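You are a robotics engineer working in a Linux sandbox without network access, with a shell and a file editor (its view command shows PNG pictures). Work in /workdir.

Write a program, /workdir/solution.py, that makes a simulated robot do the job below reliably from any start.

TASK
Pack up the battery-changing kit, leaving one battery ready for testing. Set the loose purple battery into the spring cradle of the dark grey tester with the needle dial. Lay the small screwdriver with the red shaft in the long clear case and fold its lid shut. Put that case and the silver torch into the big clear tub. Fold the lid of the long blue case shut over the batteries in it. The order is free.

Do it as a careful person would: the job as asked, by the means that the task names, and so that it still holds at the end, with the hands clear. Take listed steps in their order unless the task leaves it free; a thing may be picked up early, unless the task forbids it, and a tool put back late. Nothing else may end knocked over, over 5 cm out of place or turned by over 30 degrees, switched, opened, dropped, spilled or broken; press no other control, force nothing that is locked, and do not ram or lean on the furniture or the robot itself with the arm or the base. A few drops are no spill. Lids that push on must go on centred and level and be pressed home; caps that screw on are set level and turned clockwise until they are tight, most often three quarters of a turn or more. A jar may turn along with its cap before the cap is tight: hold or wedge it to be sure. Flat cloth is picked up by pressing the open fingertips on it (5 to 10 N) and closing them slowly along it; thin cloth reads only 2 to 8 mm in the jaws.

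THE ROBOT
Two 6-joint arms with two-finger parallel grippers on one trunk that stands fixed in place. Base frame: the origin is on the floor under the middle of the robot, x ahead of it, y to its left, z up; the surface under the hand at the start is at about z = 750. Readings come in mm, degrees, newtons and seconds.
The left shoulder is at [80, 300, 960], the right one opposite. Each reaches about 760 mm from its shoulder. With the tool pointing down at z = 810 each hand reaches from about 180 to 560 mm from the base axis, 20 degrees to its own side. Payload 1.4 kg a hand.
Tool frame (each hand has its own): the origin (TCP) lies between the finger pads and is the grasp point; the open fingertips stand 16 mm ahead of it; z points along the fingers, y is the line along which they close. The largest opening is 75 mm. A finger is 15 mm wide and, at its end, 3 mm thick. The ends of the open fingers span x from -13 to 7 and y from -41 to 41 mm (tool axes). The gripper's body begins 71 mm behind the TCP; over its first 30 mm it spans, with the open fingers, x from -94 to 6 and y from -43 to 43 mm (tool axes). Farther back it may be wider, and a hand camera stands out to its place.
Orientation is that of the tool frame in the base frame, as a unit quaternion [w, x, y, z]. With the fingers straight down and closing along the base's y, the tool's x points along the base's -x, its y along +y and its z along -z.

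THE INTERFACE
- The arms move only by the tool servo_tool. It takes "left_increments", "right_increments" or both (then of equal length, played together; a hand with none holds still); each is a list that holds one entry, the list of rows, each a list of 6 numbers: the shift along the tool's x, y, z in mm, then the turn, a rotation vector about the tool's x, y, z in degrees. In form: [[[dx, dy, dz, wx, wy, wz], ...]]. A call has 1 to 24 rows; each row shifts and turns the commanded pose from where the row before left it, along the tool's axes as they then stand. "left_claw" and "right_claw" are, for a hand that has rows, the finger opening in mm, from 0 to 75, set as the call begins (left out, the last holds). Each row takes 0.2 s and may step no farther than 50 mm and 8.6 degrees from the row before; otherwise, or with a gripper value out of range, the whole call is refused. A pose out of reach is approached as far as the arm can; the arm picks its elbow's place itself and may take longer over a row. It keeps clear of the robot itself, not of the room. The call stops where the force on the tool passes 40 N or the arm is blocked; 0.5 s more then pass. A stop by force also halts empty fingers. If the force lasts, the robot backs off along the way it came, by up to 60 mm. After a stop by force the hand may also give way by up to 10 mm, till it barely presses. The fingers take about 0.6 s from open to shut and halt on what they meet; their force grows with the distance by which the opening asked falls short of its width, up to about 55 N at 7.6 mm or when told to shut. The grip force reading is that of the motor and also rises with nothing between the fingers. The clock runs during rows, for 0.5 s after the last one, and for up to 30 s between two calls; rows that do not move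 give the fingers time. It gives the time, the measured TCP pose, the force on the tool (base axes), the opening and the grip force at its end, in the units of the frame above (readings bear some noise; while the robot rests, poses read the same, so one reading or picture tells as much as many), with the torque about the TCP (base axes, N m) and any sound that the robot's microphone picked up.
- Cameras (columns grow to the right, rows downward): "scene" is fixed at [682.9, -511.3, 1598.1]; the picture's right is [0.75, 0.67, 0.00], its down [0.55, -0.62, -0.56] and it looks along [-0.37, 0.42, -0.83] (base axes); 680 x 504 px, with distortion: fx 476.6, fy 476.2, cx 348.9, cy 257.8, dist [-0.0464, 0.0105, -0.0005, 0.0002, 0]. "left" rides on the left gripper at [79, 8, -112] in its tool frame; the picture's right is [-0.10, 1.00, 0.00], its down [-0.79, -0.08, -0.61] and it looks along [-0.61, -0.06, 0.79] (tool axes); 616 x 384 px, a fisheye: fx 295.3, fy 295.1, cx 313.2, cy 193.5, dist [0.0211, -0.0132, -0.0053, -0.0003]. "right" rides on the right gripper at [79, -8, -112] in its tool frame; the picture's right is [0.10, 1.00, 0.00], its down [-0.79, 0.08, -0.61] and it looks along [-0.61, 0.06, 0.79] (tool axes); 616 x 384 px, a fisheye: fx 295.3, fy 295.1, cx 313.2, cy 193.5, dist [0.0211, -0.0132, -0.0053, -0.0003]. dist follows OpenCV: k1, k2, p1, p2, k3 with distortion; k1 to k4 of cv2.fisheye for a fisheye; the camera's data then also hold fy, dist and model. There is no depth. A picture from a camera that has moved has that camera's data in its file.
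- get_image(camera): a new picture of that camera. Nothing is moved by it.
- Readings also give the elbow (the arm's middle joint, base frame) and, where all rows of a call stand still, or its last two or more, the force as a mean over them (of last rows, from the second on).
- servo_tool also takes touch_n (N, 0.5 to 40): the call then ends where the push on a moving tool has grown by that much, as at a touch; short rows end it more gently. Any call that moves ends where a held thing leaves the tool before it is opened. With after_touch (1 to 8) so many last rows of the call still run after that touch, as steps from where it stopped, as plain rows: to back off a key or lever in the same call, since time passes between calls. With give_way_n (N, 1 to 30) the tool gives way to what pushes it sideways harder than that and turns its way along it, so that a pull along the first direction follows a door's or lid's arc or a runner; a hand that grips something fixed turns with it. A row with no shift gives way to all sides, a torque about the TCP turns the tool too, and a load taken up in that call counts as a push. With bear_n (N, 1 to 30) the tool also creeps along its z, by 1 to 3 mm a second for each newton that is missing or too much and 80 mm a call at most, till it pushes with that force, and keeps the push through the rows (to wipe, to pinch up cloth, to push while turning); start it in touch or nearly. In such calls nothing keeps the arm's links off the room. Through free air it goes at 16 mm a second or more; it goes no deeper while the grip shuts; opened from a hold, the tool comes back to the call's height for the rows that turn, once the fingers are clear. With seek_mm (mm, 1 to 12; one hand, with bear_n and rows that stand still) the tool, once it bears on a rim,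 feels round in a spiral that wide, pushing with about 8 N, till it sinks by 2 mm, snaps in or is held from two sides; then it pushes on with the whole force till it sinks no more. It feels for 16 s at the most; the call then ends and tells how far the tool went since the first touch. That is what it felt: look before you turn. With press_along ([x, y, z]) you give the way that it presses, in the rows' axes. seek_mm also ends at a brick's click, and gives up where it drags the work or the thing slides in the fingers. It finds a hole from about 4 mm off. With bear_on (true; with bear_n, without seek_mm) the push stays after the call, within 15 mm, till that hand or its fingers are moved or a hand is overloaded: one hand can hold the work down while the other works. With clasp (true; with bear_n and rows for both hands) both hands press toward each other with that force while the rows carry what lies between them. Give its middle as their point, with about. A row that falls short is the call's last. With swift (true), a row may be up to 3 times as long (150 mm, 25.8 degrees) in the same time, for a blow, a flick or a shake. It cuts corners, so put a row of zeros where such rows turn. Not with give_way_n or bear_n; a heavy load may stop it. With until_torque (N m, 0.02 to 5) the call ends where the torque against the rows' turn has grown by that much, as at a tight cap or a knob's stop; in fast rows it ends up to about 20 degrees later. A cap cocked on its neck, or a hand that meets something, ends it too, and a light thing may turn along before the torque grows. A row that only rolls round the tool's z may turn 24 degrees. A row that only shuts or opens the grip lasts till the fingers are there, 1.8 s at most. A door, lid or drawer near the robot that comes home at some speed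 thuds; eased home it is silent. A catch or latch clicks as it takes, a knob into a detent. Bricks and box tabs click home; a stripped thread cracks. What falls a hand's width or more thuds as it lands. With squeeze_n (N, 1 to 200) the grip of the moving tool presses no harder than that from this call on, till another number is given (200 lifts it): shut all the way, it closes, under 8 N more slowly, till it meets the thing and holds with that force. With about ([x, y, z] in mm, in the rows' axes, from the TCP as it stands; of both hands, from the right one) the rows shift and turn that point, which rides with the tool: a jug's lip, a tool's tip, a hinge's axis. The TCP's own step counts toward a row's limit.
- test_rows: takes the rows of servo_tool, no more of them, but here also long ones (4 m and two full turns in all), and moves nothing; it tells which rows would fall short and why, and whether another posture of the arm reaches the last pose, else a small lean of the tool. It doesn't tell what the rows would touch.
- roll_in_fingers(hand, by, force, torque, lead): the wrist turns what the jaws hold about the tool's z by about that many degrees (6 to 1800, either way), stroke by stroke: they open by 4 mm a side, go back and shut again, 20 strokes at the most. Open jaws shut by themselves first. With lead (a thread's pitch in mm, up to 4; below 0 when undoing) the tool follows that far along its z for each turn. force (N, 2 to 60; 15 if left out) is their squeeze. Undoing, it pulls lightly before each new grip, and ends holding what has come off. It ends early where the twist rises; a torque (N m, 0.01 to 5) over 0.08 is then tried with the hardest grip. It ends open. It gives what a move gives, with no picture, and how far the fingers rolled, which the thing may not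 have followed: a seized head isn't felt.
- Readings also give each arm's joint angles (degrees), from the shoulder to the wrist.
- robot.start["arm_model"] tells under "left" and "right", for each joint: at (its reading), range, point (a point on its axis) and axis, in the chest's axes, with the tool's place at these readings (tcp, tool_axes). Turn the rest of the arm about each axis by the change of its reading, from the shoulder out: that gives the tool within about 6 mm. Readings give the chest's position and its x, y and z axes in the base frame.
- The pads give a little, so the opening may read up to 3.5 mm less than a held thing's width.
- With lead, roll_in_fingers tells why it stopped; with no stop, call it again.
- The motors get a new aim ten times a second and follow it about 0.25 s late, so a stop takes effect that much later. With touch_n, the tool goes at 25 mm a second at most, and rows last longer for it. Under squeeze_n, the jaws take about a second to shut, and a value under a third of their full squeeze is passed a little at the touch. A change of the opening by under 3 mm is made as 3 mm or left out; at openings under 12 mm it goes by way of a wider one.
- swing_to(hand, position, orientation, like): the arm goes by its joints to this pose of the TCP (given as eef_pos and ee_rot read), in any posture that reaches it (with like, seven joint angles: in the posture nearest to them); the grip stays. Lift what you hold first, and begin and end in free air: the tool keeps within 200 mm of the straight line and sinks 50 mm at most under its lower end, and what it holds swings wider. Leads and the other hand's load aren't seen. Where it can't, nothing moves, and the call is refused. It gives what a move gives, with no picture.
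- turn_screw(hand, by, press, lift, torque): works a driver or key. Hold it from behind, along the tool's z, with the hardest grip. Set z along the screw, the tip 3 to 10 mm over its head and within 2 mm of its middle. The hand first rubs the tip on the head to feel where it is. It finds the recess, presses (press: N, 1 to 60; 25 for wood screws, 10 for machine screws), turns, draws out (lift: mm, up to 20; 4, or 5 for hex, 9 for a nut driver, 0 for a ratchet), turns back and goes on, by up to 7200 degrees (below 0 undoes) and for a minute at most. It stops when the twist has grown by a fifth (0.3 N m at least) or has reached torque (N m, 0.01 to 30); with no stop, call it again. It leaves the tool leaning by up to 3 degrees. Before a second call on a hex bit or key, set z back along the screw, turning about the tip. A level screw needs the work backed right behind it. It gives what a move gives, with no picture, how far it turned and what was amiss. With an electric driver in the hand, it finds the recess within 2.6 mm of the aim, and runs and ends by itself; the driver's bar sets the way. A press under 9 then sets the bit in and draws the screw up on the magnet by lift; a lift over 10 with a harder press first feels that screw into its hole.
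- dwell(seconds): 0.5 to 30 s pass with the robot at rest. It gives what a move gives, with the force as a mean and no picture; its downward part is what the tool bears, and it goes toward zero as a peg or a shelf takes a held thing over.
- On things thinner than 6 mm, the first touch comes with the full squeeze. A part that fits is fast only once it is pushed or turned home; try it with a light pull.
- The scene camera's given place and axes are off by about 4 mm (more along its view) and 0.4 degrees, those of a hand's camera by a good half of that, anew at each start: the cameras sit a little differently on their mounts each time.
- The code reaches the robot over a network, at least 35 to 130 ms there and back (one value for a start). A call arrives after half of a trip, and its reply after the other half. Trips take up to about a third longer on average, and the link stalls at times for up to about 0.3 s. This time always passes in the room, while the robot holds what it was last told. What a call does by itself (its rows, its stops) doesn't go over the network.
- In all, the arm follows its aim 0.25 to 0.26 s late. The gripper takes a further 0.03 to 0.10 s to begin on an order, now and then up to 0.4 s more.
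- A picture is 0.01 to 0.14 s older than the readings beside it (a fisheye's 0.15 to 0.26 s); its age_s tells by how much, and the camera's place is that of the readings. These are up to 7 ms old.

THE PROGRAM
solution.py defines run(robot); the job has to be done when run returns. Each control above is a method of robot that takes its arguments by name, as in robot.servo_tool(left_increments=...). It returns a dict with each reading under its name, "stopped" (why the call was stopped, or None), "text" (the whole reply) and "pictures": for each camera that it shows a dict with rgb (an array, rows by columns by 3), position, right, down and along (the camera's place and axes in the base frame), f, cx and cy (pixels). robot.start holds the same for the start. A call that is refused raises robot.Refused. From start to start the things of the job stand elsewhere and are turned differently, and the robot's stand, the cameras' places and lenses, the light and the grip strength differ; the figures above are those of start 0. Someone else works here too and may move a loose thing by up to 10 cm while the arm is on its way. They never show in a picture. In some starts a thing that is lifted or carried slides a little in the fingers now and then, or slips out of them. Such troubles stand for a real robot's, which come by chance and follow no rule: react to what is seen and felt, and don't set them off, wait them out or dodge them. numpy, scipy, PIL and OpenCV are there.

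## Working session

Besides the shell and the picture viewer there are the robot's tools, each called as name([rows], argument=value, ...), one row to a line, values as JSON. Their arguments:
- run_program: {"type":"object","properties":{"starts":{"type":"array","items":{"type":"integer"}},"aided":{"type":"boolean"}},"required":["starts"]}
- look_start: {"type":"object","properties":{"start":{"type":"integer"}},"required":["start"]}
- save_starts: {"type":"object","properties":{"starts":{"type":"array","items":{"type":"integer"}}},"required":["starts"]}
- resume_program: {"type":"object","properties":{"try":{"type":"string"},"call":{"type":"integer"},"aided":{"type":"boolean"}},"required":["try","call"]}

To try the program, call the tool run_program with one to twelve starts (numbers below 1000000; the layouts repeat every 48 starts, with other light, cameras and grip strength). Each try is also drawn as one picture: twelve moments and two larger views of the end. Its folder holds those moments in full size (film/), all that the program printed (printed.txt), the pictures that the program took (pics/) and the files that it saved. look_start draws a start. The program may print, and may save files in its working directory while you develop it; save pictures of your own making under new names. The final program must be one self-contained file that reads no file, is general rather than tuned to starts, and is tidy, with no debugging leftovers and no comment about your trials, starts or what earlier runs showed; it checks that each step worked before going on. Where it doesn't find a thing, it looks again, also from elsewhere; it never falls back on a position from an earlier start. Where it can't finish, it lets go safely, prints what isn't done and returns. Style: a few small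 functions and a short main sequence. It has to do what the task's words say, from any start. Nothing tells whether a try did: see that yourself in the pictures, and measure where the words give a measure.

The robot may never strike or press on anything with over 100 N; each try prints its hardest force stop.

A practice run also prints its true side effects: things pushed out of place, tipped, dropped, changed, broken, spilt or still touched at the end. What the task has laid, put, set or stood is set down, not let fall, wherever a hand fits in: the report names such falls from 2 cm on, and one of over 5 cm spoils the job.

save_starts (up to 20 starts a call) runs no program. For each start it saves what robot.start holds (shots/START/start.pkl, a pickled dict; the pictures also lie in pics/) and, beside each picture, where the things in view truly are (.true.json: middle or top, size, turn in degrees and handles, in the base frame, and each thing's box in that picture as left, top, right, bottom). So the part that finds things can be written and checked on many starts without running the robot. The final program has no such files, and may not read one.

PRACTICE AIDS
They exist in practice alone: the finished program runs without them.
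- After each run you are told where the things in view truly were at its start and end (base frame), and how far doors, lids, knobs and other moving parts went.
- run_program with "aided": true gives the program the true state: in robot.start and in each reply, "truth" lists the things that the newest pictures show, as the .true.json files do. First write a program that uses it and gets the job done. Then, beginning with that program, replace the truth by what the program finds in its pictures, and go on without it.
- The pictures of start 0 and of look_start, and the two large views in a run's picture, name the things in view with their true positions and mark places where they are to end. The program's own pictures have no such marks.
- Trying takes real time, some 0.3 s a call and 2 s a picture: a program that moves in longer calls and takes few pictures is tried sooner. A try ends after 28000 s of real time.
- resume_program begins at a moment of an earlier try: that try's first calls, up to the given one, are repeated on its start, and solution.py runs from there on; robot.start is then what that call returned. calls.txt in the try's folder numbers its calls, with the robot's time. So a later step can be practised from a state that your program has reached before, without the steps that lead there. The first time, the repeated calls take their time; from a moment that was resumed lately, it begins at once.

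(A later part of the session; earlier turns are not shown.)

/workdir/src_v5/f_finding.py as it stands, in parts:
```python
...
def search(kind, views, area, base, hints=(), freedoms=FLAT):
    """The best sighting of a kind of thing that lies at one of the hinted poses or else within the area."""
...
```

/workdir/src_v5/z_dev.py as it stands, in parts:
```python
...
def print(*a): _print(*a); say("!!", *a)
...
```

```bash
cd /workdir && cat src/z_dev.py build.py ed.py fake.py par.sh lg.sh bl.sh dev.py
```

```text
# ---- dev hooks
import pickle, time, traceback, os
np.set_printoptions(precision=1, suppress=True, linewidth=220)
LOG, SHOTS, CALLS = open("log.txt", "w"), [], [0]
_print = print
def say(*a): _print(*a, file=LOG, flush=True)
def print(*a): _print(*a); say("!!", *a)
def short(p): return "(%.1f %.1f %.1f)" % tuple(p[:3, 3])
class Spy:
    def __init__(s, robot): s.r, s.start, s.Refused, s.truth, s.t = robot, robot.start, robot.Refused, None, 0
    def __getattr__(s, n):
        def f(**k):
            r = getattr(s.r, n)(**k); CALLS[0] += 1; s.truth = r.get("truth", s.truth); s.t = r.get("t", s.t); return r
        return f
def wrap(owner, name, after):
    d = owner if isinstance(owner, dict) else None
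    old = d[name] if d is not None else getattr(owner, name)
    def new(*a, **k):
        t = time.process_time(); r = old(*a, **k); after(r, time.process_time() - t, *a, **k); return r
    new.__name__ = name
    if d is not None: d[name] = new
    else: setattr(owner, name, new)
def watch(truth):
    return ["%s %s" % (t["name"][:9], "%s y%s ft%s" % (t["centre"], t["yaw"], t["foot_top_z"]) if "foot_top_z" in t else t["now"] if "now" in t else "%s y%s" % (t.get("top"), t.get("yaw")))
            for t in truth or [] if t["name"] in DEV.get("watch", [])]
LAST = {}
def changes(truth):
    out = []
    for i, t in enumerate(truth or []):
        if t["name"] == "new battery" or "duster" in t["name"]: continue
        now = (t["now"],) if "now" in t else (*t.get("centre", t.get("top")), t.get("yaw", 0))
        key = t["name"], "now" in t, "centre" in t
        if key == ("clear case", False, False): continue
        if key in LAST and np.abs(np.subtract(now, LAST[key])).max() > (0.25 if "now" in t else 1.1):
            out.append("%s>%s%s" % (t["name"].replace("doubtful ", "").replace("small ", "").replace("clear plastic ", "").replace("clear case", "case").replace(" cradle", "")[:12], ",".join("%g" % a for a in now), "/%g" % np.ptp(t["foot_top_z"]) if "foot_top_z" in t else ""))
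        elif key in LAST: continue
        LAST[key] = now
    return out
TRUE = {"screwdriver": ("small screwdriver", 7), "torch": ("torch", 22), "battery": ("doubtful battery", 7), "clear case": ("clear case", 9.5)}
def in_hand(s, truth):
    if not s.held: return []
    name, z = TRUE[s.held.name]
    t = [t for t in truth or [] if t["name"] == name and "centre" in t]
    if not t: return []
    mine = s.pose @ s.hold @ shift((z - s.held.grasp.height) * Z); t = t[0]
    return ["inhand %s yaw %.0f span %.0f/%.0f" % (apply(inv(mine), t["centre"]), (t["yaw"] - heading(mine[:3, 0]) + 90) % 180 - 90, np.ptp(t["foot_top_z"]), np.ptp(apply(mine, s.held.kind.bulk)[:, 2]))]
_note = Arm.note
def note(s, reply):
    _note(s, reply)
    if hasattr(s, "aim"):
        extra = [l for l in reply["text"].splitlines() if not l.startswith(("left_", "right_", "t:", "chest", "truth")) and l.strip() and "joints allow" not in l]
        extra += changes(reply.get("truth")) + in_hand(s, reply.get("truth"))
        p = s.pose
        say("  #%d t%.1f %s" % (CALLS[0], reply["t"], s.side[0]), short(p), "z", p[:3, 2] * 100, "F", np.array(reply[s.side + "_contact_force"]), "gap", s.gap, reply[s.side + "_gripper_force"], " | ".join(extra)[:300])
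Arm.note = note
wrap(Arm, "press", lambda r, t, s, goal, force: say("   pressed", force, difference(s.pose, goal)))
wrap(Arm, "settle", lambda r, t, s, goal, **k: say("   settled", difference(s.pose, goal), "lag", (s.aim - s.motors).round(2)))
def _shot(v, t, b, arm=None):
    SHOTS.append(dict(view=v, call=CALLS[0], side=arm and arm.side, truth=b.robot.truth, gap=arm and arm.gap, held=arm and arm.held and arm.held.name, hold=arm and arm.hold,
                      things={x.name: x.pose for x in b.things}))
    for old in SHOTS[:-1]: freeze(old, keep=True)
def freeze(d, keep=False):
    v = d.get("view")
    if v is not None:
        d.update(lens=v.lens, pose=v.pose, links=v.links, own=v.own_error, errors=v.chain and v.chain.errors.copy())
        if not keep or v.grain is not None or len(SHOTS) > 12: d.pop("view")
wrap(Bench, "picture", _shot)
wrap(Bench, "overlook", lambda v, t, b: say("   scene %d" % (len(SHOTS) - 1)))
wrap(Bench, "look", lambda v, t, b, arm=None: say("   look %d (#%d) own" % (len(SHOTS) - 1, CALLS[0]), v.own_error.round(2).tolist(), "matches", sum(len(m) for k, m in b.calibration.matches.items() if v in k), "%.1fs" % t, *changes(b.robot.truth)))
wrap(globals(), "search", lambda r, t, kind, views, area, base, hints=(), freedoms=None: say("   search", [n for n, k in globals().items() if k is kind][:1], short(r.pose), "yaw %.1f agree %.2f" % (heading(r.pose[:3, 0]), r.agreement), "moved", difference(r.pose, hints[0])[[0, 1, 5]] if len(hints) else "", "%.1fs" % t))
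def _true_off(b):
    T={t["name"]:t for t in b.robot.truth or []}
    if "doubtful battery" not in T or "tester cradle" not in T: return ""
    c=T["tester cradle"]; t=T["doubtful battery"]
    return "TRUE %s yaw %g span %g" % (apply(inv(flat_pose(*c["top"][:2],c["yaw"])),t["centre"])-[0,0,17], t["yaw"]-c["yaw"], np.ptp(t["foot_top_z"]))
wrap(globals(), "inspect_cradle", lambda r, t, b: say("   OFF", *off_seat(b), _true_off(b)))
wrap(globals(), "meet_plate", lambda r, t, b, *a: say("   PLATE at", r, _true_off(b)))
wrap(globals(), "let_go", lambda r, t, arm, base: base > TABLE + 9 and say("   LET GO", _true_off(arm)))
def _route(r): return "NONE" if not r else "cost %.1f" % r.cost + ("" if r.goal is None else " goal " + short(r.goal) + " x %s z %s" % (r.goal[:3, 0] * 100, r.goal[:3, 2] * 100))
_approach = approach
def approach(bench, arm, thing, route, *a, **k):
    say(" approach", arm.side, thing and thing.name, "holding", arm.held and arm.held.name, _route(route)); return _approach(bench, arm, thing, route, *a, **k)
def save_state(bench, name):
    robot = bench.robot; C = bench.calibration
    ix = {v: i for i, v in enumerate(C.views)}
    state = dict(call=CALLS[0], chains=[vars(a.chain) for a in bench.arms],
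                 arms=[dict(aim=a.aim, way_out=a.way_out, held=a.held and a.held.name, hold=a.hold) for a in bench.arms],
                 views=[(v.lens, v.chain and C.chains.index(v.chain), v.links, v.own_error, v.pose, np.packbits(v.clear > 0)) for v in C.views], n=len(C.survey),
                 matches={(ix[a], ix[b]): m for (a, b), m in C.matches.items()}, area=bench.area, pulled=bench.tub_pulled, contents=[t.name for t in bench.tub.contents], at_work=bench.at_work and bench.at_work.side,
                 things={t.name: (t.pose, t.known, [n for n, k in globals().items() if k is t.kind][0]) for t in bench.things})
    pickle.dump(state, open("state_%s.pkl" % name, "wb")); say("== state", name, "at call", CALLS[0])
def load_state(robot, path):
    st = pickle.load(open(path, "rb")); CALLS[0] = st["call"]
    bench = Bench.__new__(Bench); _init = Chain.__init__
    chains = dict(zip(("left", "right"), st["chains"]))
    Chain.__init__ = lambda s, start, side: vars(s).update(chains[side])
    bench.__init__(robot); Chain.__init__ = _init
    bench.things = [t for t in bench.things if t.name in st["things"]]
    for t in bench.things: t.pose, t.known, k = st["things"][t.name]; t.kind = globals()[k]; t.known = bool(t.known)
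    for a, d in zip(bench.arms, st["arms"]):
        a.aim, a.way_out = d["aim"], d["way_out"]; a.take(next((t for t in bench.things if t.name == d["held"]), None), d["hold"])
    C = bench.calibration = Calibration.__new__(Calibration); C.chains = [a.chain for a in bench.arms]; C.views = []
    for lens, c, links, own, pose, clear in st["views"]:
        v = View(lens); v.chain, v.links, v.own_error, v.pose = None if c is None else C.chains[c], links, own, pose
        v.clear = np.uint8(np.unpackbits(clear)[:v.red.size].reshape(v.red.shape)); map_grain(v); C.views.append(v)
    C.survey = C.views[:st["n"]]; C.matches = {(C.views[i], C.views[j]): m for (i, j), m in st["matches"].items()}
    bench.tub_pulled = st.get("pulled", np.zeros(3)); bench.tub.contents = [t for t in bench.things if t.name in st.get("contents", [])]
    bench.area = st["area"]; bench.at_work = next((a for a in bench.arms if a.side == st["at_work"]), None)
    return bench
_attempt = attempt
def attempt(bench, step, *a, **k):
    if DEV.get("states"): save_state(bench, step.__name__)
    say("==", step.__name__, "t", bench.robot.t, "call", CALLS[0]); return _attempt(bench, step, *a, **k)
_run = run
def run(robot):
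    robot = Spy(robot)
    try:
        if DEV.get("steps"):
            if DEV.get("resume"): bench = load_state(robot, DEV["resume"])
            else: bench = Bench(robot); bench.survey()
            for name in DEV["steps"]: attempt(bench, globals()[name], DEV.get("tries", 2))
        else: _run(robot)
    except Exception: print(traceback.format_exc())
    finally:
        for d in SHOTS: freeze(d)
        pickle.dump((robot.start, SHOTS), open("shots.pkl", "wb")); say("end t", robot.t, "cpu", time.process_time(), "MB", __import__("resource").getrusage(0).ru_maxrss // 1024)
import glob,sys
parts=[open(f).read().strip('\n') for f in sorted(glob.glob('/workdir/src/[a-y]_*.py'))]
s='\n\n\n'.join(parts)+'\n'
if sys.argv[1:]!=['final']:
    s+='\n\nDEV = %s\n'%(sys.argv[1] if sys.argv[1:] else '{}')+open('/workdir/src/z_dev.py').read()
    for f in sys.argv[2:]: s+='\n'+open(f).read()
open('/workdir/solution.py','w').write(s); compile(s,'solution.py','exec'); print(s.count('\n'),'lines')
def sub(f,a,b):
    f='/workdir/src/'+[n for n in __import__('os').listdir('/workdir/src') if n.startswith(f+'_')][0]
    s=open(f).read(); assert s.count(a)==1,(f,s.count(a),a); open(f,'w').write(s.replace(a,b))
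# a kinematic stand-in for the robot with perfect perception, to shake out code errors and plans
exec(open("dev.py").read())
class Fake:
    class Refused(Exception): pass
    def __init__(s,n):
        s.start=start(n); s.k={h:Chain(s.start,h) for h in ('left','right')}; s.q={h:k.home.copy() for h,k in s.k.items()}; s.gap={h:75 for h in s.k}; s.t=0; s.calls=0; s.bench=None
    def servo_tool(s,**k):
        r={'stopped':None,'text':''}; s.calls+=1
        for h,c in s.k.items():
            if h+'_increments' in k:
                rows=k[h+'_increments'][0]; assert 1<=len(rows)<=24; s.t+=0.2*len(rows)+0.6; p=c.forward(s.q[h])[0]
                for row in rows:
                    assert norm(row[:3])<=50 and norm(row[3:])<=8.6
                    p=p@step_pose(np.array(row)); s.q[h],miss=c.inverse(p,s.q[h])
                    if miss>3: print('   short',h,round(miss),s.q[h])
                if h+'_claw' in k:
                    s.gap[h]=k[h+'_claw']
                    if 'squeeze_n' in k: s.gap[h]=s.width
            p=c.forward(s.q[h])[0]; x=Rotation.from_matrix(p[:3,:3]).as_quat()
            r.update({h+'_eef_pos':p[:3,3],h+'_ee_rot':[x[3],*x[:3]],h+'_joint angles':np.insert(s.q[h],2,0),h+'_finger_gap':s.gap[h],h+'_contact_force':[0,0,0],h+'_gripper_force':0})
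        r['t']=s.t; return r
Arm.FRICTION=Arm.FRICTION*0; Chain.PLAY=Chain.PLAY*0
Bench.look=Bench.overlook=lambda s,arm=None:None
say=lambda *a:0
fit_outline=lambda kind,*a:Sighting(None,any(kind is k for k in (CLEAR_SHUT,BLUE_SHUT)))
_press=Arm.press
Arm.press=lambda s,p,f:min(_press(s,p,f*0),-4)
Chain.strain=lambda s,q,f:0*q
Thing.find=lambda s,*a,**k:True
Bench.mind_others=lambda *a:None
_pb=press_battery
def press_battery(b): _pb(b); b.battery.pose=in_cradle(b.tester,PLATE,SEAT,0)
def meet_plate(b,arm,grip): arm.slide(in_cradle(b.tester,PLATE,SEAT+1.5,TILT)@grip); return PLATE
_pick=pick
def pick(bench,thing,plan): bench.robot.width=thing.grasp.width; PICKS.append('%s:%s'%(thing.name[:5],plan.arm.side[0])); _pick(bench,thing,plan)
_drag=drag_tub
def drag_tub(b,m): b.robot.width=14; PICKS.append('DRAG%d'%norm(m)); _drag(b,m)
Bench.seek=lambda s,t:setattr(t,'known',True) or True
_ap=approach
def approach(b,arm,thing,route,*a,**k): PICKS.append('%.0f'%route.cost); return _ap(b,arm,thing,route,*a,**k)
if __name__=='__main__':
  for n in (range(int(sys.argv[1]),48,2) if len(sys.argv)==2 else map(int,sys.argv[2:])):
    r=Fake(n); b=Bench(r); T=truth(n); PICKS=[]; t=time.time()
    for th,nm in zip(b.things,('small screwdriver','torch','doubtful battery','clear case','blue case','tester cradle','clear plastic tub')): th.pose=truepose(T[nm]); th.known=True
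    for a in b.arms: a.chain.errors[16]=-1
    e=b.tester.pose[0,3]-369; b.area=(e,-720),(e+600,620)
    for a in b.arms:
        for l in [*b.LOOKOUTS,b.PARKED]: a.swing(l)
    t0=r.t; ok=[attempt(b,st,1) for st in JOB]
    print(n,'ok' if all(ok) else ok,' '.join(PICKS),'sim %.0f+%.0f calls %d cpu %.1f'%(t0,r.t-t0,r.calls,time.time()-t),flush=True)
export OMP_NUM_THREADS=1 OPENBLAS_NUM_THREADS=1
timeout 550 python3 $1 0 > o1.txt 2>&1 & timeout 550 python3 $1 1 > o2.txt 2>&1; wait; cat o1.txt o2.txt > o.txt; grep -v " ok " o.txt | tail -25 | cut -c1-200; grep -c " ok " o.txt
# compact log view: lg.sh run from to
sed -n "${2:-1},${3:-9999}p" runs/$1/log.txt | sed -E -e 's/tester cr/T/g; s/\.0\b//g; s/ +/ /g; s/\[ /[/g; s/ lag \[[^]]*\]//; s/ own \[[^]]*\]//; s/ [0-9.]+s$//; s/\. / /g; s/\.\]/]/g' | cut -c1-${W:-210}
# battery insertion part of a log
awk '/approach .* tester holding battery/{f=1} /^== stow/{if(f)exit} f{print}' runs/$1/log.txt | sed -n "${2:-1},${3:-999}p" | grep -v -E "scene|TUB|look [0-9]" | sed -E -e 's/ \| battery test>[^|]*//; s/\.0\b//g; s/ +/ /g; s/\[ /[/g; s/ lag \[[^]]*\]//; s/ own \[[^]]*\]//; s/ [0-9.]+s$//; s/\. / /g; s/\.\]/]/g; s/ t[0-9.]+ [lr] / /; s/ z \[[^]]*\] F/ F/; s/ yaw (-?[0-9]+) span [0-9]+\/[0-9]+//; s/tester sprin/spr/; s/battery>/B>/; s/tester>/T>/; s/,760,/,/' | cut -c1-${W:-170}
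import glob,pickle,time,sys,json
for f in sorted(glob.glob('/workdir/src/[a-y]_*.py')): exec(compile(open(f).read(),f,'exec'))
from mont import mont
np.set_printoptions(precision=2,suppress=True,linewidth=200)
def bright(i,g=0.7): return np.clip(255*(i/255.)**g,0,255).astype(np.uint8)[...,::-1].copy()
def old_views(run):
    st,sc,log=pickle.load(open(run+'/log.pkl','rb'))
    ch={h:Chain(st,h) for h in ('left','right')}; V=[View(sc['pictures']['scene'])]
    for h,r,p,c in log:
        k=ch[h]; q,_=k.inverse(camera_pose(p)@inv(k.mount),np.array(r[h+'_joint angles'])[k.used]); qc,_=k.inverse(c,q)
        V.append(View(p,k,q+k.sag(q)-k.PLAY*np.tanh((qc-q)/0.1))); V[-1].q=q; V[-1].lag=qc-q
    return st,list(ch.values()),V
import geo
from tr import truth,start
def onplane(v,uv,z): return geo.onplane(v.lens,v.pose,uv,z)
def button(v,c):
    uv=v.project(np.array(c,float)); H,W=v.red.shape
    if not(10<uv[0]<W-10 and 10<uv[1]<H-10): return None
    m=((v.blue<-0.45)&(v.light>-0.5)).astype(np.uint8); n,l,s,ce=cv2.connectedComponentsWithStats(m)
    ok=[i for i in range(1,n) if s[i,4]>6 and norm(onplane(v,ce[i],c[2])-c)<40]
    if not ok: return None
    i=max(ok,key=lambda i:-v.blue[l==i].min())
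    return (onplane(v,ce[i],c[2]-1)-c)[:2]
def calibrated(run):
    st,ch,V=old_views(run); [find_fingertips(k,[v for v in V if v.chain is k][:6]) for k in ch]; C=Calibration(ch,V); return st,ch,V,C
def plane(v,F,xs,ys,z,img=None):
    P=apply(F,lattice(xs,ys,[z])).reshape(len(xs),len(ys),3)
    return sample(v.rgb if img is None else img,v.project(P))
def loadposes(f):
    V=[]
    for l,p in pickle.load(open(f,'rb')): V.append(View(l)); V[-1].pose=p
    return V
def gridded(img,xs,ys,every=5,k=1,lab=10):
    img=np.ascontiguousarray(img); o=img.copy()
    for i,x in enumerate(xs):
        if abs(x/every-round(x/every))<1e-4:
            cv2.line(o,(0,i*k),(o.shape[1],i*k),(0,255,0),1)
            if round(x)%lab==0: cv2.putText(img,'%d'%round(x),(0,i*k+4),0,0.4,(0,255,255),1); cv2.putText(o,'%d'%round(x),(0,i*k+4),0,0.4,(0,255,255),1)
    for j,y in enumerate(ys):
        if abs(y/every-round(y/every))<1e-4:
            cv2.line(o,(j*k,0),(j*k,o.shape[0]),(0,255,0),1)
            if round(y)%lab==0: cv2.putText(img,'%d'%round(y),(j*k-8,10),0,0.4,(0,255,255),1); cv2.putText(o,'%d'%round(y),(j*k-8,10),0,0.4,(0,255,255),1)
    return cv2.addWeighted(img,0.85,o,0.15,0)
def tomo(V,F,axis,along,us,zs,ch=lambda v:np.log(v.rgb.mean(2)+5)):
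    acc=0;cnt=0
    for v in V:
        P=lattice(us,along,zs).reshape(len(us),len(along),len(zs),3) if axis=='y' else lattice(along,us,zs).reshape(len(along),len(us),len(zs),3).transpose(1,0,2,3)
        g=sample(ch(v),v.project(apply(F,P)),np.nan); g=np.nanmedian(g,1).astype(np.float32)
        gz,gu=np.gradient(g.T); e=np.hypot(gu,gz)/abs(us[1]-us[0]); ok=np.isfinite(e); acc=acc+np.sqrt(np.nan_to_num(e)); cnt=cnt+ok
    a=acc/np.maximum(cnt,1); return cv2.cvtColor(np.clip((a-np.percentile(a,5))/(a.max()-np.percentile(a,5))*255,0,255).astype(np.uint8),cv2.COLOR_GRAY2BGR)
def loadviews(run,f):
    st=pickle.load(open(run+'/log.pkl','rb')); ch={h:Chain(st[0],h) for h in ('left','right')}; L=pickle.load(open(f,'rb')); V=[]
    for (l,p),h in zip(L,[None]+[e[0] for e in st[2]]): V.append(View(l,ch.get(h))); V[-1].pose=p
    return V
KINDS={'doubtful battery':BATTERY,'tester cradle':TESTER,'small screwdriver':SCREWDRIVER,'torch':TORCH,'clear plastic tub':TUB,'clear case':CLEAR_OPEN,'blue case':BLUE_OPEN}
def truepose(t): return flat_pose(*t.get('centre',t.get('top'))[:2],t['yaw'])
def drawn(v,kind,pose,size=200,k=3,im=None):
    c=v.project(apply(pose,kind.bulk.mean(0))); P=np.vstack([v.project(apply(pose,outline(v,pose,p[0],kind.sleeved,96))) for p in kind.parts])
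    lo,hi=P.min(0),P.max(0); c=(lo+hi)/2; k=size/(max(hi-lo)+16)
    M=np.array([[k,0,size/2-k*c[0]],[0,k,size/2-k*c[1]]]); im=cv2.warpAffine(bright(np.float32(v.rgb)*(0.6+0.4*v.clear[...,None])),M,(size,size),flags=cv2.INTER_CUBIC)
    for p in P@M[:,:2].T+M[:,2]: cv2.circle(im,tuple(np.int32(p*16)),12,(0,255,0),-1,cv2.LINE_AA,4)
    return im
def shots(run):
    st,S=pickle.load(open(run+'/shots.pkl','rb'))
    try: ch={h:Chain(st,h) for h in ('left','right')}
    except Exception: s0=start(int(run.split('start')[1])); ch={h:Chain(s0,h) for h in ('left','right')}
    def get(i):
        s=S[i]; k=ch.get(s['side'])
        if k: k.errors=s['errors']
        v=View(s['lens'],k,s['links'],s['gap'] or 0); v.pose=s['pose']; v.shot=s; return v
    return get,S
def tile(ims,n,f='v/a.png'):
    h,w=max(i.shape[0] for i in ims),max(i.shape[1] for i in ims)
    ims=[np.pad(i,((0,h-i.shape[0]),(0,w-i.shape[1]),(0,0))) for i in ims]
    while len(ims)%n: ims.append(ims[0]*0)
    cv2.imwrite(f,np.vstack([np.hstack(ims[i:i+n]) for i in range(0,len(ims),n)]))
```

```bash
cd /workdir && cat t68.py t65.py t64.py t63.py t62.py; ls runs | tail -30; ls runs/019_start23; df -h . | tail -1; nproc; free -g | head -2
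```

```text
exec(open("t66.py").read().split("if __name__")[0])
def ridge(view,pose):
    best=-1
    for y in range(-16,17,2):
        strips=view.project(apply(pose,lattice(np.arange(-70,80,4),[y,y-3,y+3,y-19,y+19],[0]).reshape(-1,5,3)+[[0,0,30],[0,0,30],[0,0,30],[0,0,15],[0,0,15]]))
        ch=view.channels(strips); ok=view.shows(strips).all(1)
        f=ch[...,5]+2*ch[...,3]
        if ok.sum()>12: best=max(best,np.median((f[:,:3].mean(1)-f[:,3:].max(1))[ok]))
    return best
for run in sorted(glob.glob('runs/01[6-9]_*')):
    if not glob.glob(run+'/shots.pkl'): continue
    get,S=shots(run); pos=[(i,v,p) for r,i,v,p,t in torch_cases(run[6:]+'@') ] if 0 else []
P={}
for run,i,v,pose,intub in torch_cases('1[6-9]'):
    if intub: P.setdefault(run,[]).append((i,v,pose))
for run,l in P.items():
    get,S=shots('runs/'+run); i0,_,pose=l[0]
    neg=[j for j in range(max(0,i0-9),i0) if S[j]['side'] and S[j]['held']!='torch' and norm(S[j]['pose'][:3,3]-pose[:3,3])<350]
    print(run,'pos',[round(float(ridge(v,p)),2) for i,v,p in l[:5]],'neg',[round(float(ridge(get(j),pose)),2) for j in neg])
# seat estimators on logged inspections
exec(open("dev.py").read())
import re
def cases(pat):
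    for run in sorted(glob.glob('runs/0%s_*'%pat)):
        L=open(run+'/log.txt').read().splitlines(); looks=[]; get=None
        for l in L:
            m=re.match(r'   look (\d+)',l)
            if m: looks.append(int(m.group(1)))
            if l.startswith('   OFF') and 'TRUE' in l:
                if get is None: get,S=shots(run)
                tr=np.array(re.search(r'TRUE \[([^]]*)\]',l).group(1).split(),float); yaw=float(re.search(r'yaw (\S+)',l).group(1))
                yield run[5:],[get(i) for i in looks[-2:]],S[looks[-1]],S[min(looks[-1]+1,len(S)-1)],tr,yaw
if __name__=='__main__':
  ims=[]
  for run,V,s,nxt,tr,yaw in cases(sys.argv[1]):
    T=fit_outline(TESTER,s['things']['tester'],V); T=search(TESTER,V,(T.pose[:2,3]-60,T.pose[:2,3]+60),TABLE,[T.pose]).pose
    out=[]
    for fr,z0 in ((LOOSE,2),(LOOSE[1:],2),(LOOSE[1:],0)):
        f=fit_outline(BATTERY,T@shift([0,0,10+z0]),V,fr,(5,3,3,3)); e=apply(inv(T)@f.pose,[[-25,0,7],[25,0,7]])-[[-25,0,17],[25,0,17]]
        out.append('x%5.1f y%5.1f z%5.1f %4.1f a%.2f'%(e[:,0].mean(),e[:,1].mean(),*e[:,2],f.agreement))
    print('%-12s'%run,'T y%2.0f z%2.0f |'%(tr[1],tr[2]),' | '.join(out),[apply(inv(T),v.pose[:3,3]).round().astype(int).tolist() for v in V])
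    if abs(tr[2])<0.5: ims+=[drawn(v,BATTERY,T@shift([0,0,10]),200) for v in V]
  tile(ims[:30],6)
# in-hand error in the tool frame, with frame offset taken out
exec(open("dev.py").read())
TR={"screwdriver": ("small screwdriver", 7,6.5), "torch": ("torch", 22,17), "battery": ("doubtful battery", 7,7), "clear case": ("clear case", 9.5,14)}
for run in sorted(glob.glob('runs/0%s_*'%sys.argv[1])):
    st,S=pickle.load(open(run+'/shots.pkl','rb')); ch={h:Chain(st,h) for h in ('left','right')}
    print(run,{h:[s['errors'] for s in S if s['side']==h][-1][6:12].round(1).tolist() for h in ch})
    for i,s in enumerate(S):
        if s['held'] and s['truth']:
            T={t['name']:t for t in s['truth'] if 'centre' in t or t['name']=='tester cradle'}; n,z,h=TR[s['held']]
            if n not in T: continue
            k=ch[s['side']]; tool=s['pose']@inv(k.true_mount(s['errors'])); mine=apply(tool@s['hold'],(z-h)*Z)
            offs=[np.array(T[a].get('centre',T[a].get('top'))[:2])-s['things'][b][:2,3] for a,b in (('tester cradle','tester'),('clear plastic tub','tub')) if a in T and b in s['things']]
            off=np.r_[offs[0],0] if offs else np.zeros(3)
            d=np.array(T[n]['centre'])-off-mine
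            print('   %3d %s %-11s'%(i,s['side'][0],s['held']),'frame',off[:2].round(1),'world',d.round(1),'tool',(tool[:3,:3].T@d).round(1))
# held things: overlay the believed pose
exec(open("dev.py").read())
import sys
name=sys.argv[1]; ims=[]
K={'battery':(BATTERY,7),'torch':(TORCH,17),'screwdriver':(SCREWDRIVER,6.5),'clear case':(CLEAR_SHUT,14)}[name]
for run in sorted(glob.glob('runs/019_*')):
    get,S=shots(run); idx=[i for i,s in enumerate(S) if s['held']==name]
    for i in idx[:int(sys.argv[2])]:
        v=get(i); tool=v.chain.true_pose(v.links,v.chain.errors); tool=v.pose@inv(v.chain.true_mount(v.chain.errors))
        pose=tool@v.shot['hold']@shift(-K[1]*Z)
        im=drawn(v,K[0],pose,300); cv2.putText(im,run[9:]+' %d'%i,(2,12),0,0.45,(0,255,255),1); ims.append(im)
tile(ims,4)
# fake run with one thing displaced by up to 100 mm (random), to test planning robustness
exec(open("fake.py").read().split("if __name__")[0])
def run1(n,who,d,yaw=0):
    global PICKS
    r=Fake(n); b=Bench(r); T=truth(n); PICKS=[]; t=time.time()
    for th,nm in zip(b.things,('small screwdriver','torch','doubtful battery','clear case','blue case','tester cradle','clear plastic tub')): th.pose=truepose(T[nm]); th.known=True
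    for a in b.arms: a.chain.errors[16]=-1
    e=b.tester.pose[0,3]-369; b.area=(e,-720),(e+600,620)
    th=getattr(b,who); new=shift([*d,0])@th.pose@turn(yaw*Z)
    if b.room(th).clearance([new],balls(th.kind.bulk))[0]<12 or apply(new,th.kind.bulk)[:,0].min()<e+5: return False
    th.pose=new
    for a in b.arms:
        for l in [b.PARKED]: a.swing(l)
    t0=r.t; ok=[attempt(b,st,1) for st in JOB]
    print(n,'ok' if all(ok) else ok,who,np.round(d),new[:2,3].round(),' '.join(PICKS),'cpu %.1f'%(time.time()-t),flush=True); return True
if __name__=='__main__':
  if len(sys.argv)>2: run1(int(sys.argv[1]),sys.argv[2],np.array(eval(sys.argv[3])))
  else:
    for n in range(int(sys.argv[1]),48,2):
        rng=np.random.default_rng(n+int(open('seed.txt').read()))
        while True:
            a=rng.uniform(0,2*np.pi)
            if run1(n,rng.choice(['tub','tub','torch','battery','screwdriver','clear_case','tester','blue_case']),rng.uniform(50,100)*np.array([np.cos(a),np.sin(a)]),rng.uniform(-15,15)): break
015_start14
015_start2
015_start3
015_start5
015_start6
015_start7
015_start8
015_start9
016_start14
016_start5
016_start9
017_start14
017_start17
017_start22
017_start4
017_start5
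017_start9
018_start17
018_start22
018_start23
018_start4
018_start5
018_start9
019_start17
019_start22
019_start23
019_start29
019_start4
019_start42
020_start42
calls.txt
film
film.png
log.txt
pics
printed.txt
shots.pkl
solution.py
state_load_battery.pkl
state_put_back.pkl
state_return_tub.pkl
state_shut_blue_case.pkl
state_shut_clear_case.pkl
state_stow_case.pkl
state_stow_screwdriver.pkl
state_stow_torch.pkl
/dev/vda        252G  6.8G   75G   9% /
2
               total        used        free      shared  buff/cache   available
Mem:               3           0           2           0           1           3
```

```bash
cd /workdir && bash bl.sh 019_start23 1 70
```

```text
 approach left tester holding battery cost 2.6 goal (613.9 166.8 789.9) x [24.8 96.9 2 ] z [62 -14.3 -77.1]
 #104 (562.9 315.5 901.5) F [-5.8 -2.2 -3.7] gap 12.9 29.3 B>577,295,888,-60/14 | inhand [11.3 2 -2.1]
 #105 (592.8 172.8 909.7) F [5.6 -1.5 -1.1] gap 12.9 29.2 B>608,153,893,-90/35 | inhand [10.5 5.1 -6 ]
 search ['TORCH'] (308.3 -87.8 750) yaw -88.5 agree 0.35 moved [-0.5 0.1 0.7]
 search ['TESTER'] (621.2 152.1 750) yaw -90.1 agree 0.99 moved [-0.3 0.4 -0.3]
 #108 (590.3 171.6 810.9) F [0.2 -0.3 1.8] gap 12.9 29 B>605,151,796,-91/34 | inhand [10.5 6 -4.5]
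 search ['TESTER'] (621.3 152.4 750) yaw -90.5 agree 0.96 moved [0.1 0.3 -0.4]
 #110 (592 172.7 812.3) F [-2.5 -0.1 1.2] gap 12.9 29.3 B>607,152,797,-91/34 | inhand [10.7 5.9 -5.1]
 #111 (593.4 173.2 814.2) F [-0.4 0.8 1.1] gap 12.9 29.3 B>608,153,799,-91/35 | inhand [10.2 5.5 -4.7]
 settled [-0.7 0.8 -0.4 0.1 0.1 0 ]
 #112 (616.1 167.3 798.2) F [-7.3 2.2 1.3] gap 12.9 29.2 B>631,146,783,-91/34 | inhand [11.4 5.8 -4.7]
 #113 (613.7 167.8 794.8) F [2.4 -2 0.7] gap 12.9 28.8 B>628,147,779,-91/34 | inhand [11 5.1 -5 ]
 #114 (611.3 170.1 793.6) F [4.4 -1.1 -1.3] gap 12.9 29.4 B>626,150,777,-91/34 | inhand [10.7 4.9 -5.6]
 #115 (612.1 168 794.5) F [-3.3 1.4 -0.7] gap 12.9 29.2 B>627,148,778,-91/34 | inhand [10.4 5 -5.9]
 #116 (613.8 167.6 796.2) F [2.6 -0.6 -0.7] gap 12.9 29.6 B>629,147,780,-91/35 | inhand [10.9 5.3 -5.7]
 settled [-0.1 0.1 -0.7 0 -0.1 0 ]
 #117 (613.9 167.3 789.4) F [-4.3 2.5 3 ] gap 12.9 28.5 B>629,146,774,-91/34 | inhand [11.4 6 -5 ]
 settled [-0 -0.2 -0.5 -0.1 0.1 0.1]
 #118 (614 161.4 789.5) F [-4.4 2.3 0.9] gap 12.9 28.9 B>629,141,774,-91/35 | T>627,142,-87| inhand [10.5 5.6 -5.1]
 search ['TESTER'] (621.7 146.8 750) yaw -87.8 agree 0.77 moved [0.4 -5.6 2.7]
 #120 (613.7 153.9 790.5) F [0 1 1.6] gap 12.9 28.8 B>630,134,775,-88/34 | T>627,134,-83| inhand [10.9 5.8 -5.3]
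 search ['TESTER'] (622.1 139 750) yaw -83.9 agree 0.76 moved [0.4 -7.7 3.9]
 #122 (614.3 148.2 789.6) F [-4.5 3.8 2.2] gap 12.9 28.5 B>632,130,774,-84/35 | T>629,130,-81 | tub>503,-75,808,-92/116| inhand [10.4 5.7 -5.5]
 search ['TESTER'] (623.8 135 750) yaw -81.5 agree 0.86 moved [1.7 -4 2.4]
 #124 (613.2 142.6 790.3) F [-4.4 3.4 1.7] gap 12.9 29.2 B>631,125,775,-81/35 | T>630,126,-79 | tub>503,-81,808,-93/116| inhand [10.3 5.8 -4.9]
 search ['TESTER'] (624.2 130.4 750) yaw -79.5 agree 0.76 moved [0.4 -4.6 2.1]
!! load_battery: the battery does not get to the plate
 approach left None holding battery cost 0 goal (578.2 291.7 768.2) x [-46.3 80.2 -37.7] z [18.8 -32.6 -92.6]
 #126 (592 172 909.8) F [-2.6 1.7 -2.4] gap 12.9 28.2 B>607,150,893,-90/35 | T>619,131,-85| inhand [12.6 5.3 -5.5]
 #127 (567.1 314.4 908.4) F [-4.6 -1.7 -1 ] gap 12.9 28.7 B>583,291,894,-60/15 | inhand [14.7 2 -3.2]
 #130 (570.4 302.5 796.9) F [0.2 0 1.3] gap 12.9 29.5 B>586,279,783,-60/14 | inhand [14.6 1.8 -2.8]
 #131 (569 301.4 794.8) F [-8 -0.5 0.5] gap 12.9 29.2 B>585,278,781,-60/15 | inhand [14.8 2.3 -2.3]
 #132 (572.3 301.6 797.5) F [-9.2 -1.4 0 ] gap 12.9 29.3 B>588,278,783,-60/15 | inhand [14.8 1.9 -3.1]
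 settled [0.1 -0.6 -0.4 0.2 0.1 -0.1]
 #133 (577.7 291.5 770.3) F [-6.7 -0.2 1.6] gap 12.9 29 B>593,269,757,-60/15 | inhand [13.5 2 -2.2]
 #134 (580.7 291.4 770.6) F [3.5 1.8 3 ] gap 12.9 29 B>597,269,757,-60/15 | inhand [13.9 2.8 -2.6]
 #135 (580.9 291.3 770.3) F [4.4 0.2 3.9] gap 12.9 28.8 inhand [13.8 2.6 -2.1]
 settled [2.7 -0.4 2 0.2 -0.5 0 ]
 #136 (580.9 291 771.1) F [1.6 1.3 0.8] gap 12.9 29.6 
 #137 (580.9 291 771.1) F [0 -0.2 0.7] gap 18.7 0.1 B>595,267,757,-60/18
 #138 (565.1 314.2 899.1) F [1.7 -0.2 -2.1] gap 18.7 0.1 
 search ['BATTERY'] (587.8 274 750) yaw -60.4 agree 0.89 moved [-0.1 -5.6 -0.4]
 approach left battery holding None cost 0 goal (577.1 292.8 767.6) x [-41.9 73.7 -53 ] z [26.2 -46.1 -84.8]
 #140 (548.8 340.8 902.2) F [7 0.4 0.7] gap 74.9 0.1 
 search ['BATTERY'] (587.7 273.9 750) yaw -60.1 agree 0.88 moved [-0 -0.1 0.3]
 #143 (548.4 339.9 903.1) F [-2 -0.4 -0.9] gap 24.6 0.1 
 #144 (567.9 307.9 794.4) F [-0.4 1 2.3] gap 24.6 0.1 
 search ['BATTERY'] (588.2 273.7 750) yaw -60 agree 0.86 moved [0.5 -0.2 0 ]
 settled [-0.6 -0.1 -0.5 0 0.2 0 ]
 #146 (577.7 292.8 767.9) F [-3.6 1.4 1.8] gap 24.6 0 
 settled [0.3 0.4 0.3 0.1 -0.2 -0 ]
 #147 (579.2 292.8 767.1) F [-7.9 -0.9 2.5] gap 12.9 27.8 
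 approach left tester holding battery cost 7.5 goal (613.4 151.2 791.4) x [17.9 97.7 -11.3] z [61.4 -20.1 -76.3]
 #148 (549.2 340.6 903.4) F [11.7 1.8 0.7] gap 12.9 28.3 B>567,314,891,-61/19 | inhand [10.8 2.5 -2.2]
 #149 (590.7 158.6 912.6) F [5.7 -1.3 -0.2] gap 12.9 27.7 B>607,136,897,-80/34 | inhand [7.7 4.5 -3 ]
```

```bash
cd /workdir && python3 t63.py battery 2 && python3 t64.py 19 | grep -v -E "torch|screw|clear" | cut -c1-130
```

```text
runs/019_start17 {'left': [-3.1, -1.8, -2.1, -0.1, -0.1, -0.1], 'right': [-0.8, 4.8, -2.9, -0.2, -0.2, 0.0]}
    29 l battery     frame [-6.9 -2. ] world [ 0.6 -0.4  0.3] tool [-0.2  0.7  0.1]
    31 l battery     frame [-6.5 -2.2] world [ 0.7 -1.3 -0. ] tool [-1.1  0.8  0.6]
    32 l battery     frame [-6.6 -4.4] world [0.2 1.7 0.4] tool [ 1.7  0.1 -0.4]
runs/019_start22 {'left': [1.3, 1.5, -3.6, -0.1, -0.1, -0.0], 'right': [0.6, 2.5, -2.5, -0.1, -0.1, -0.0]}
    29 l battery     frame [0.1 0.3] world [-0.2 -1.4  1.4] tool [-1.3 -0.5 -1.4]
    35 l battery     frame [0.1 0.3] world [ 1.  -1.7 -1.2] tool [-1.4  0.4  1.8]
    37 l battery     frame [ 1.1 -0.6] world [ 0.3 -0.6 -0.5] tool [-0.5  0.   0.7]
    38 l battery     frame [ 1.1 -2.7] world [-0.5  1.6 -0.7] tool [ 1.4 -1.2 -0. ]
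runs/019_start23 {'left': [-3.6, -0.7, 4.0, -0.1, 0.2, 0.1], 'right': [0.7, 3.4, 0.1, -0.1, -0.1, 0.0]}
    29 l battery     frame [ 5.5 -4.7] world [ 1.2 -0.4 -1.2] tool [-0.9  0.6  1.3]
    35 l battery     frame [ 5.5 -4.7] world [ 1.  -4.1 -4.5] tool [-3.8 -1.2  4.7]
    37 l battery     frame [ 5.8 -5.1] world [ 0.8 -4.9 -3.7] tool [-4.6 -0.6  4.1]
    38 l battery     frame [  5.7 -10.4] world [ 0.5  0.2 -4. ] tool [ 0.2 -2.3  3.3]
    39 l battery     frame [  5.3 -12.8] world [ 1.8  3.1 -4. ] tool [ 3.4 -1.7  3.8]
    40 l battery     frame [ 6.9 -9. ] world [ 0.8 -0.7 -4.7] tool [-0.7 -2.3  4.1]
    41 l battery     frame [ 6.2 -9. ] world [ 1.1 -0.8 -4. ] tool [-0.8 -1.7  3.8]
    42 l battery     frame [-5.2  0.6] world [ 14.  -11.9  -3. ] tool [-14.9   6.1   9.4]
    48 l battery     frame [-5.2  0.6] world [10.6 -5.8 -1.9] tool [-3.6  7.4  9. ]
    50 l battery     frame [ 5.5 -4.9] world [-0.5 -1.1 -1.4] tool [-1.  -1.1  1. ]
    52 l battery     frame [ 5.7 -4.8] world [-0.7 -0.3 -0.5] tool [-0.4 -0.8  0.1]
    53 l battery     frame [ 5.7 -5.7] world [-0.6  0.4 -0.4] tool [ 0.2 -0.8 -0.1]
runs/019_start29 {'left': [1.0, -0.9, -0.3, -0.1, -0.2, 0.1], 'right': [-0.7, -0.6, -0.6, -0.1, -0.2, -0.1]}
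    29 l battery     frame [ 2.2 -1. ] world [-0.6 -1.2  0.5] tool [ 1.   0.4 -0.9]
    35 l battery     frame [ 2.2 -1. ] world [ 0.2 -0.3 -0.2] tool [-0.3  0.1  0.3]
    37 l battery     frame [ 2.5 -1.5] world [-0.9 -0.2  0.3] tool [-0.4 -0.4 -0.8]
    38 l battery     frame [ 2.4 -4.7] world [-0.5  3.   0.4] tool [ 2.7 -0.8 -1. ]
runs/019_start4 {'left': [2.0, 1.1, -1.5, -0.1, 0.1, 0.1], 'right': [3.5, -1.2, -1.0, 0.2, -0.4, -0.3]}
    29 l battery     frame [-2.5  1.5] world [ 1.4 -1.4 -0.7] tool [0.2 0.7 1.9]
    35 l battery     frame [-2.5  1.5] world [ 0.9 -1.7 -0.8] tool [-1.2  0.5  1.6]
    37 l battery     frame [-0.7 -0.3] world [-0.8  0.1 -0.4] tool [-0.1 -0.8 -0.2]
    38 l battery     frame [-0.7 -2.8] world [-1.   2.4 -0.1] tool [ 1.9 -1.3 -1.2]
runs/019_start42 {'left': [-2.0, -0.6, -2.7, -0.2, -0.2, -0.1], 'right': [-4.1, 0.4, 1.6, -0.3, -0.2, 0.0]}
    38 l battery     frame [-2.   0.8] world [ 0.8 -1.7 -0.8] tool [-0.9  0.4  1.8]
    40 l battery     frame [-0.6 -0.8] world [-0.8 -0.6 -0.5] tool [-0.7 -0.8  0.2]
    41 l battery     frame [-1.  -5.1] world [-1.1  4.1 -0.8] tool [ 3.2 -2.2 -1.9]
```

View /workdir/v/a.png

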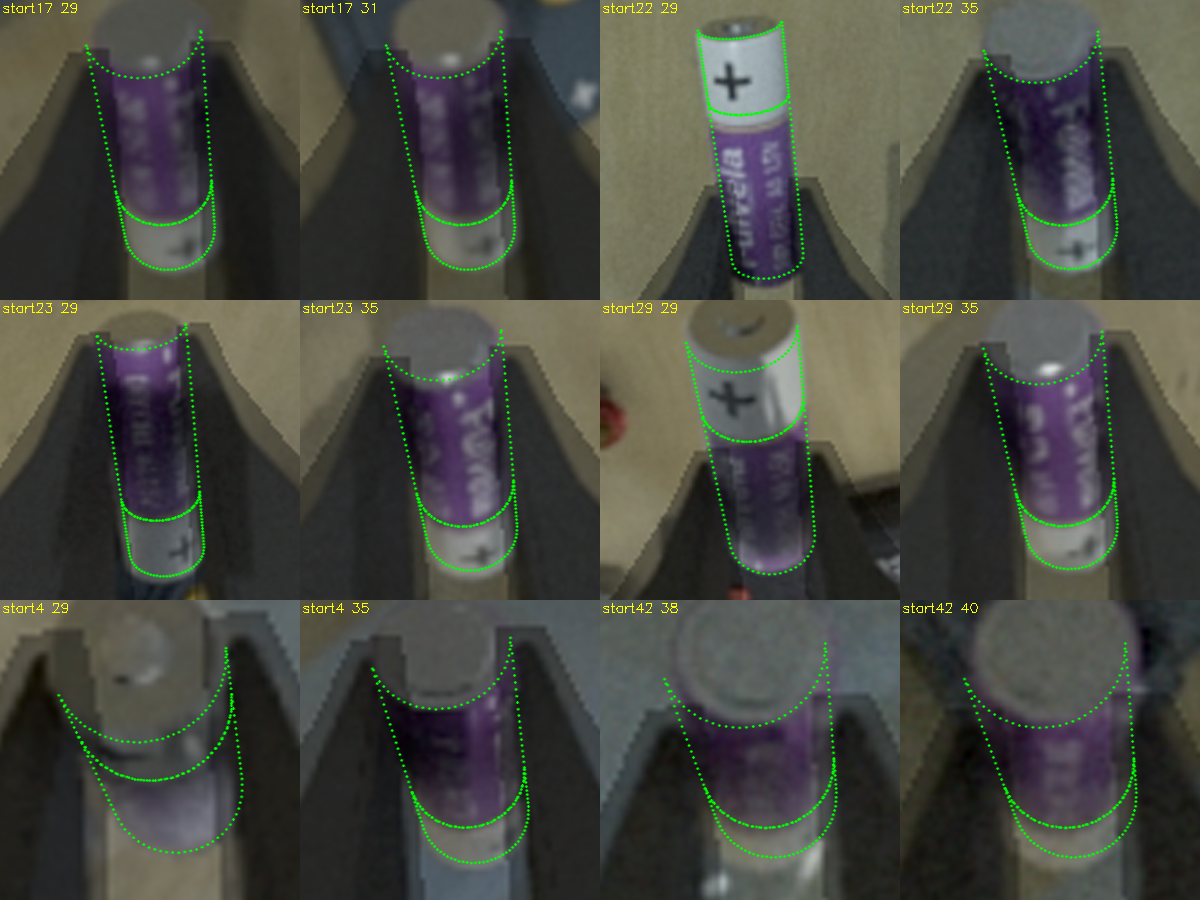

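```bash
cd /workdir && python3 t64.py '1[5-9]' | grep -v "^runs" | awk '{print}' | python3 -c "
import sys,re,numpy as np
for l in sys.stdin:
    t=np.array(re.search(r'tool \[([^]]*)\]',l).group(1).split(),float)
    if np.hypot(t[0],t[2])>3.5: print(l.rstrip()[:130])
" | head -60; grep -l -i -E "slid|slip|left the tool" runs/*/log.txt runs/*/printed.txt
```

```text
runs/015_start2/log.txt
runs/017_start14/log.txt
runs/017_start22/log.txt
runs/018_start4/log.txt
runs/019_start23/log.txt
runs/015_start2/printed.txt
runs/017_start14/printed.txt
runs/017_start22/printed.txt
runs/018_start4/printed.txtTraceback (most recent call last):
  File "/workdir/t64.py", line 5, in <module>
    st,S=pickle.load(open(run+'/shots.pkl','rb')); ch={h:Chain(st,h) for h in ('left','right')}
                     ~~~~^^^^^^^^^^^^^^^^^^^^^^^
FileNotFoundError: [Errno 2] No such file or directory: 'runs/015_start10/shots.pkl'
```

```bash
cd /workdir && for r in 019_start22 019_start23 019_start4; do echo $r; grep -E "inhand|approach" runs/$r/log.txt | sed -E 's/.*(#[0-9]+) .*inhand (.*)/\1 \2/; s/ cost.*//; s/ +/ /g' | awk 'BEGIN{ORS=" "} /approach/{print "\n" $0; n=0; next} {n++; if(n<=3||n%5==0) print}' | cut -c1-260 | grep -v "holding None *$"; echo; done
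```

```text
019_start22

 approach left clear case holding screwdriver #51 [-0. -0.6 0.7] yaw -1 span 14/13 #52 [-0. -0.7 1.1] yaw -1 span 19/13 #55 [-0.5 -1.1 1.4] yaw -0 span 18/13 
 approach left None holding battery #85 [-0.4 0.6 1.6] yaw 0 span 14/14 #86 [-1.1 1.1 1. ] yaw 0 span 15/14 #89 [-0.9 0.4 2.2] yaw 0 span 14/14 #91 [-0.7 0.3 1.5] yaw 0 span 14/14 
 approach left tester holding battery #106 [ 1.3 0.3 -0.5] yaw -0 span 18/17 #107 [-0.6 3.2 -1. ] yaw 0 span 25/20 #108 [ 2.1 2.7 -0.1] yaw 0 span 34/28 #113 [ 2.4 1.8 -0.1] yaw 0 span 34/28 #119 [ 0.7 3.4 -0.4] yaw -0 span 24/18 
 approach right tub holding clear case #163 [ 0.7 -0.9 -0.2] yaw 1 span 20/27 #164 [ 2.7 -1.1 0.9] yaw 1 span 33/39 #167 [ 3.5 -0.8 2.3] yaw 0 span 31/38 
 approach right tub holding torch #183 [-1.6 2.2 0.8] yaw -0 span 48/43 #184 [-3.3 2. 1.4] yaw -1 span 46/44 #187 [-3.2 1.4 1.8] yaw -1 span 47/43 #189 [-2.9 1.6 1.8] yaw -1 span 46/44 

019_start23

 approach left clear case holding screwdriver #49 [6.8 5.6 0.8] yaw -0 span 14/13 #50 [8.7 1.2 1.4] yaw -0 span 16/13 #53 [8.8 2.1 1.7] yaw -1 span 16/13 
 approach left None holding battery #81 [ 4.5 5.4 -5.2] yaw -1 span 15/14 #82 [ 7.5 2.9 -2.1] yaw -1 span 17/14 #85 [ 7.3 2.5 -0.8] yaw -1 span 17/14 #87 [ 8.1 2.5 -2.6] yaw -0 span 17/14 
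 approach left tester holding battery #104 [11.3 2. -2.1] yaw -0 span 14/14 #105 [10.5 5.1 -6. ] yaw -0 span 35/28 #108 [10.5 6. -4.5] yaw -0 span 34/28 #111 [10.2 5.5 -4.7] yaw -1 span 35/28 #116 [10.9 5.3 -5.7] yaw -1 span 35/28 #124 [10.3 5.8 -4.9] yaw 1 sp
 approach left None holding battery #126 [12.6 5.3 -5.5] yaw 0 span 35/28 #127 [14.7 2. -3.2] yaw 0 span 15/14 #130 [14.6 1.8 -2.8] yaw -0 span 14/14 #132 [14.8 1.9 -3.1] yaw 0 span 15/14 
 approach left tester holding battery #148 [10.8 2.5 -2.2] yaw -0 span 19/14 #149 [ 7.7 4.5 -3. ] yaw -0 span 34/28 
 approach left tester holding battery #152 [ 7.7 4.8 -2.9] yaw -1 span 33/28 #155 [ 6.2 5.1 -2. ] yaw -1 span 33/28 #157 [ 5.7 4.8 -2.5] yaw -1 span 33/28 #159 [ 6.3 5.3 -2.1] yaw -0 span 33/28 
 approach left tub holding clear case #198 [ 7.2 2.1 -0.8] yaw 1 span 20/27 #199 [ 5.3 -3.5 -1.8] yaw 0 span 50/56 
 approach left tub holding clear case #202 [ 5.4 -2.9 -2.1] yaw 1 span 49/55 #205 [ 6.4 -2.1 -0.4] yaw 0 span 49/55 #206 [ 5.7 -1.2 -2.5] yaw 1 span 49/54 #208 [ 5.8 -2.8 -0.3] yaw 1 span 49/55 
 approach right tub holding torch #231 [ 3. 5.3 -1.1] yaw -1 span 46/45 #232 [-1.4 2.4 1.3] yaw -1 span 61/44 #235 [-3.4 3.8 1.6] yaw -1 span 63/46 #237 [-3.3 3.9 1.4] yaw -1 span 62/46 #242 [-3. 4.2 0.2] yaw -1 span 61/43 

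019_start4

 approach right clear case holding screwdriver #51 [-0.4 -0.8 -0.8] yaw -0 span 14/13 #52 [-0.3 -0.5 0.3] yaw 0 span 16/13 #55 [-0.9 -1.1 0.4] yaw 0 span 17/13 #58 [-2. 0.3 -0.1] yaw 0 span 17/13 
 approach left None holding battery #90 [ 0.5 -0.2 -0.1] yaw -0 span 17/14 #91 [-0. 0.1 -0.4] yaw -0 span 20/14 #94 [ 0.4 0.8 -0.4] yaw -0 span 19/14 
 approach left tester holding battery #112 [ 0.8 1. -0.8] yaw 0 span 22/15 #113 [0.2 1.3 0.6] yaw -0 span 27/24 #114 [0.5 0.6 0.1] yaw 0 span 33/28 #119 [1.3 1.1 0.2] yaw -0 span 33/28 #124 [0.9 0.7 0.1] yaw -1 span 32/28 
 approach left None holding clear case #167 [ 0.5 0.7 -0.8] yaw -1 span 19/27 #168 [ 0.1 -1. -0.6] yaw -0 span 20/26 #171 [ 0.4 -0.8 0.1] yaw -0 span 20/27 #173 [-0.4 0.2 -0.5] yaw -0 span 19/27 
 approach right tub holding clear case #190 [-0.6 -0.2 -0.4] yaw 0 span 21/28 #191 [ 0.6 -1.4 1.1] yaw 1 span 41/47 #194 [-1. -1.1 0.6] yaw 0 span 40/46 #196 [-0.8 -1.2 -0.5] yaw -0 span 41/47 #201 [-0.4 -1.9 -0.3] yaw 0 span 41/47 
 approach right tub holding torch #219 [-4.2 2.6 0.2] yaw -1 span 45/44 #220 [-4.6 2.5 1.1] yaw -1 span 52/43 #223 [-5.4 2. 0.6] yaw -1 span 51/44 
 approach right tub holding torch #224 [-4.9 2.2 1.8] yaw -1 span 51/44 #225 [-4.4 3.1 0.6] yaw -1 span 51/43 #228 [-4.5 1.7 1.1] yaw -1 span 50/44 
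 approach right tub holding torch #229 [-5. 2. 1.4] yaw -1 span 51/44 #230 [-4.6 2.9 0.1] yaw -1 span 51/44 #233 [-4. 2.3 0.5] yaw -1 span 51/43 
 approach right tub holding torch #234 [-5.3 2.7 0.9] yaw -1 span 51/44 #235 [-4.9 3. 0.4] yaw -1 span 51/43 #238 [-4. 2.3 0.3] yaw -1 span 51/44 #240 [-3.9 2.2 -0.5] yaw -1 span 51/43 #245 [-4.1 1.8 -0. ] yaw -1 span 52/44 
```

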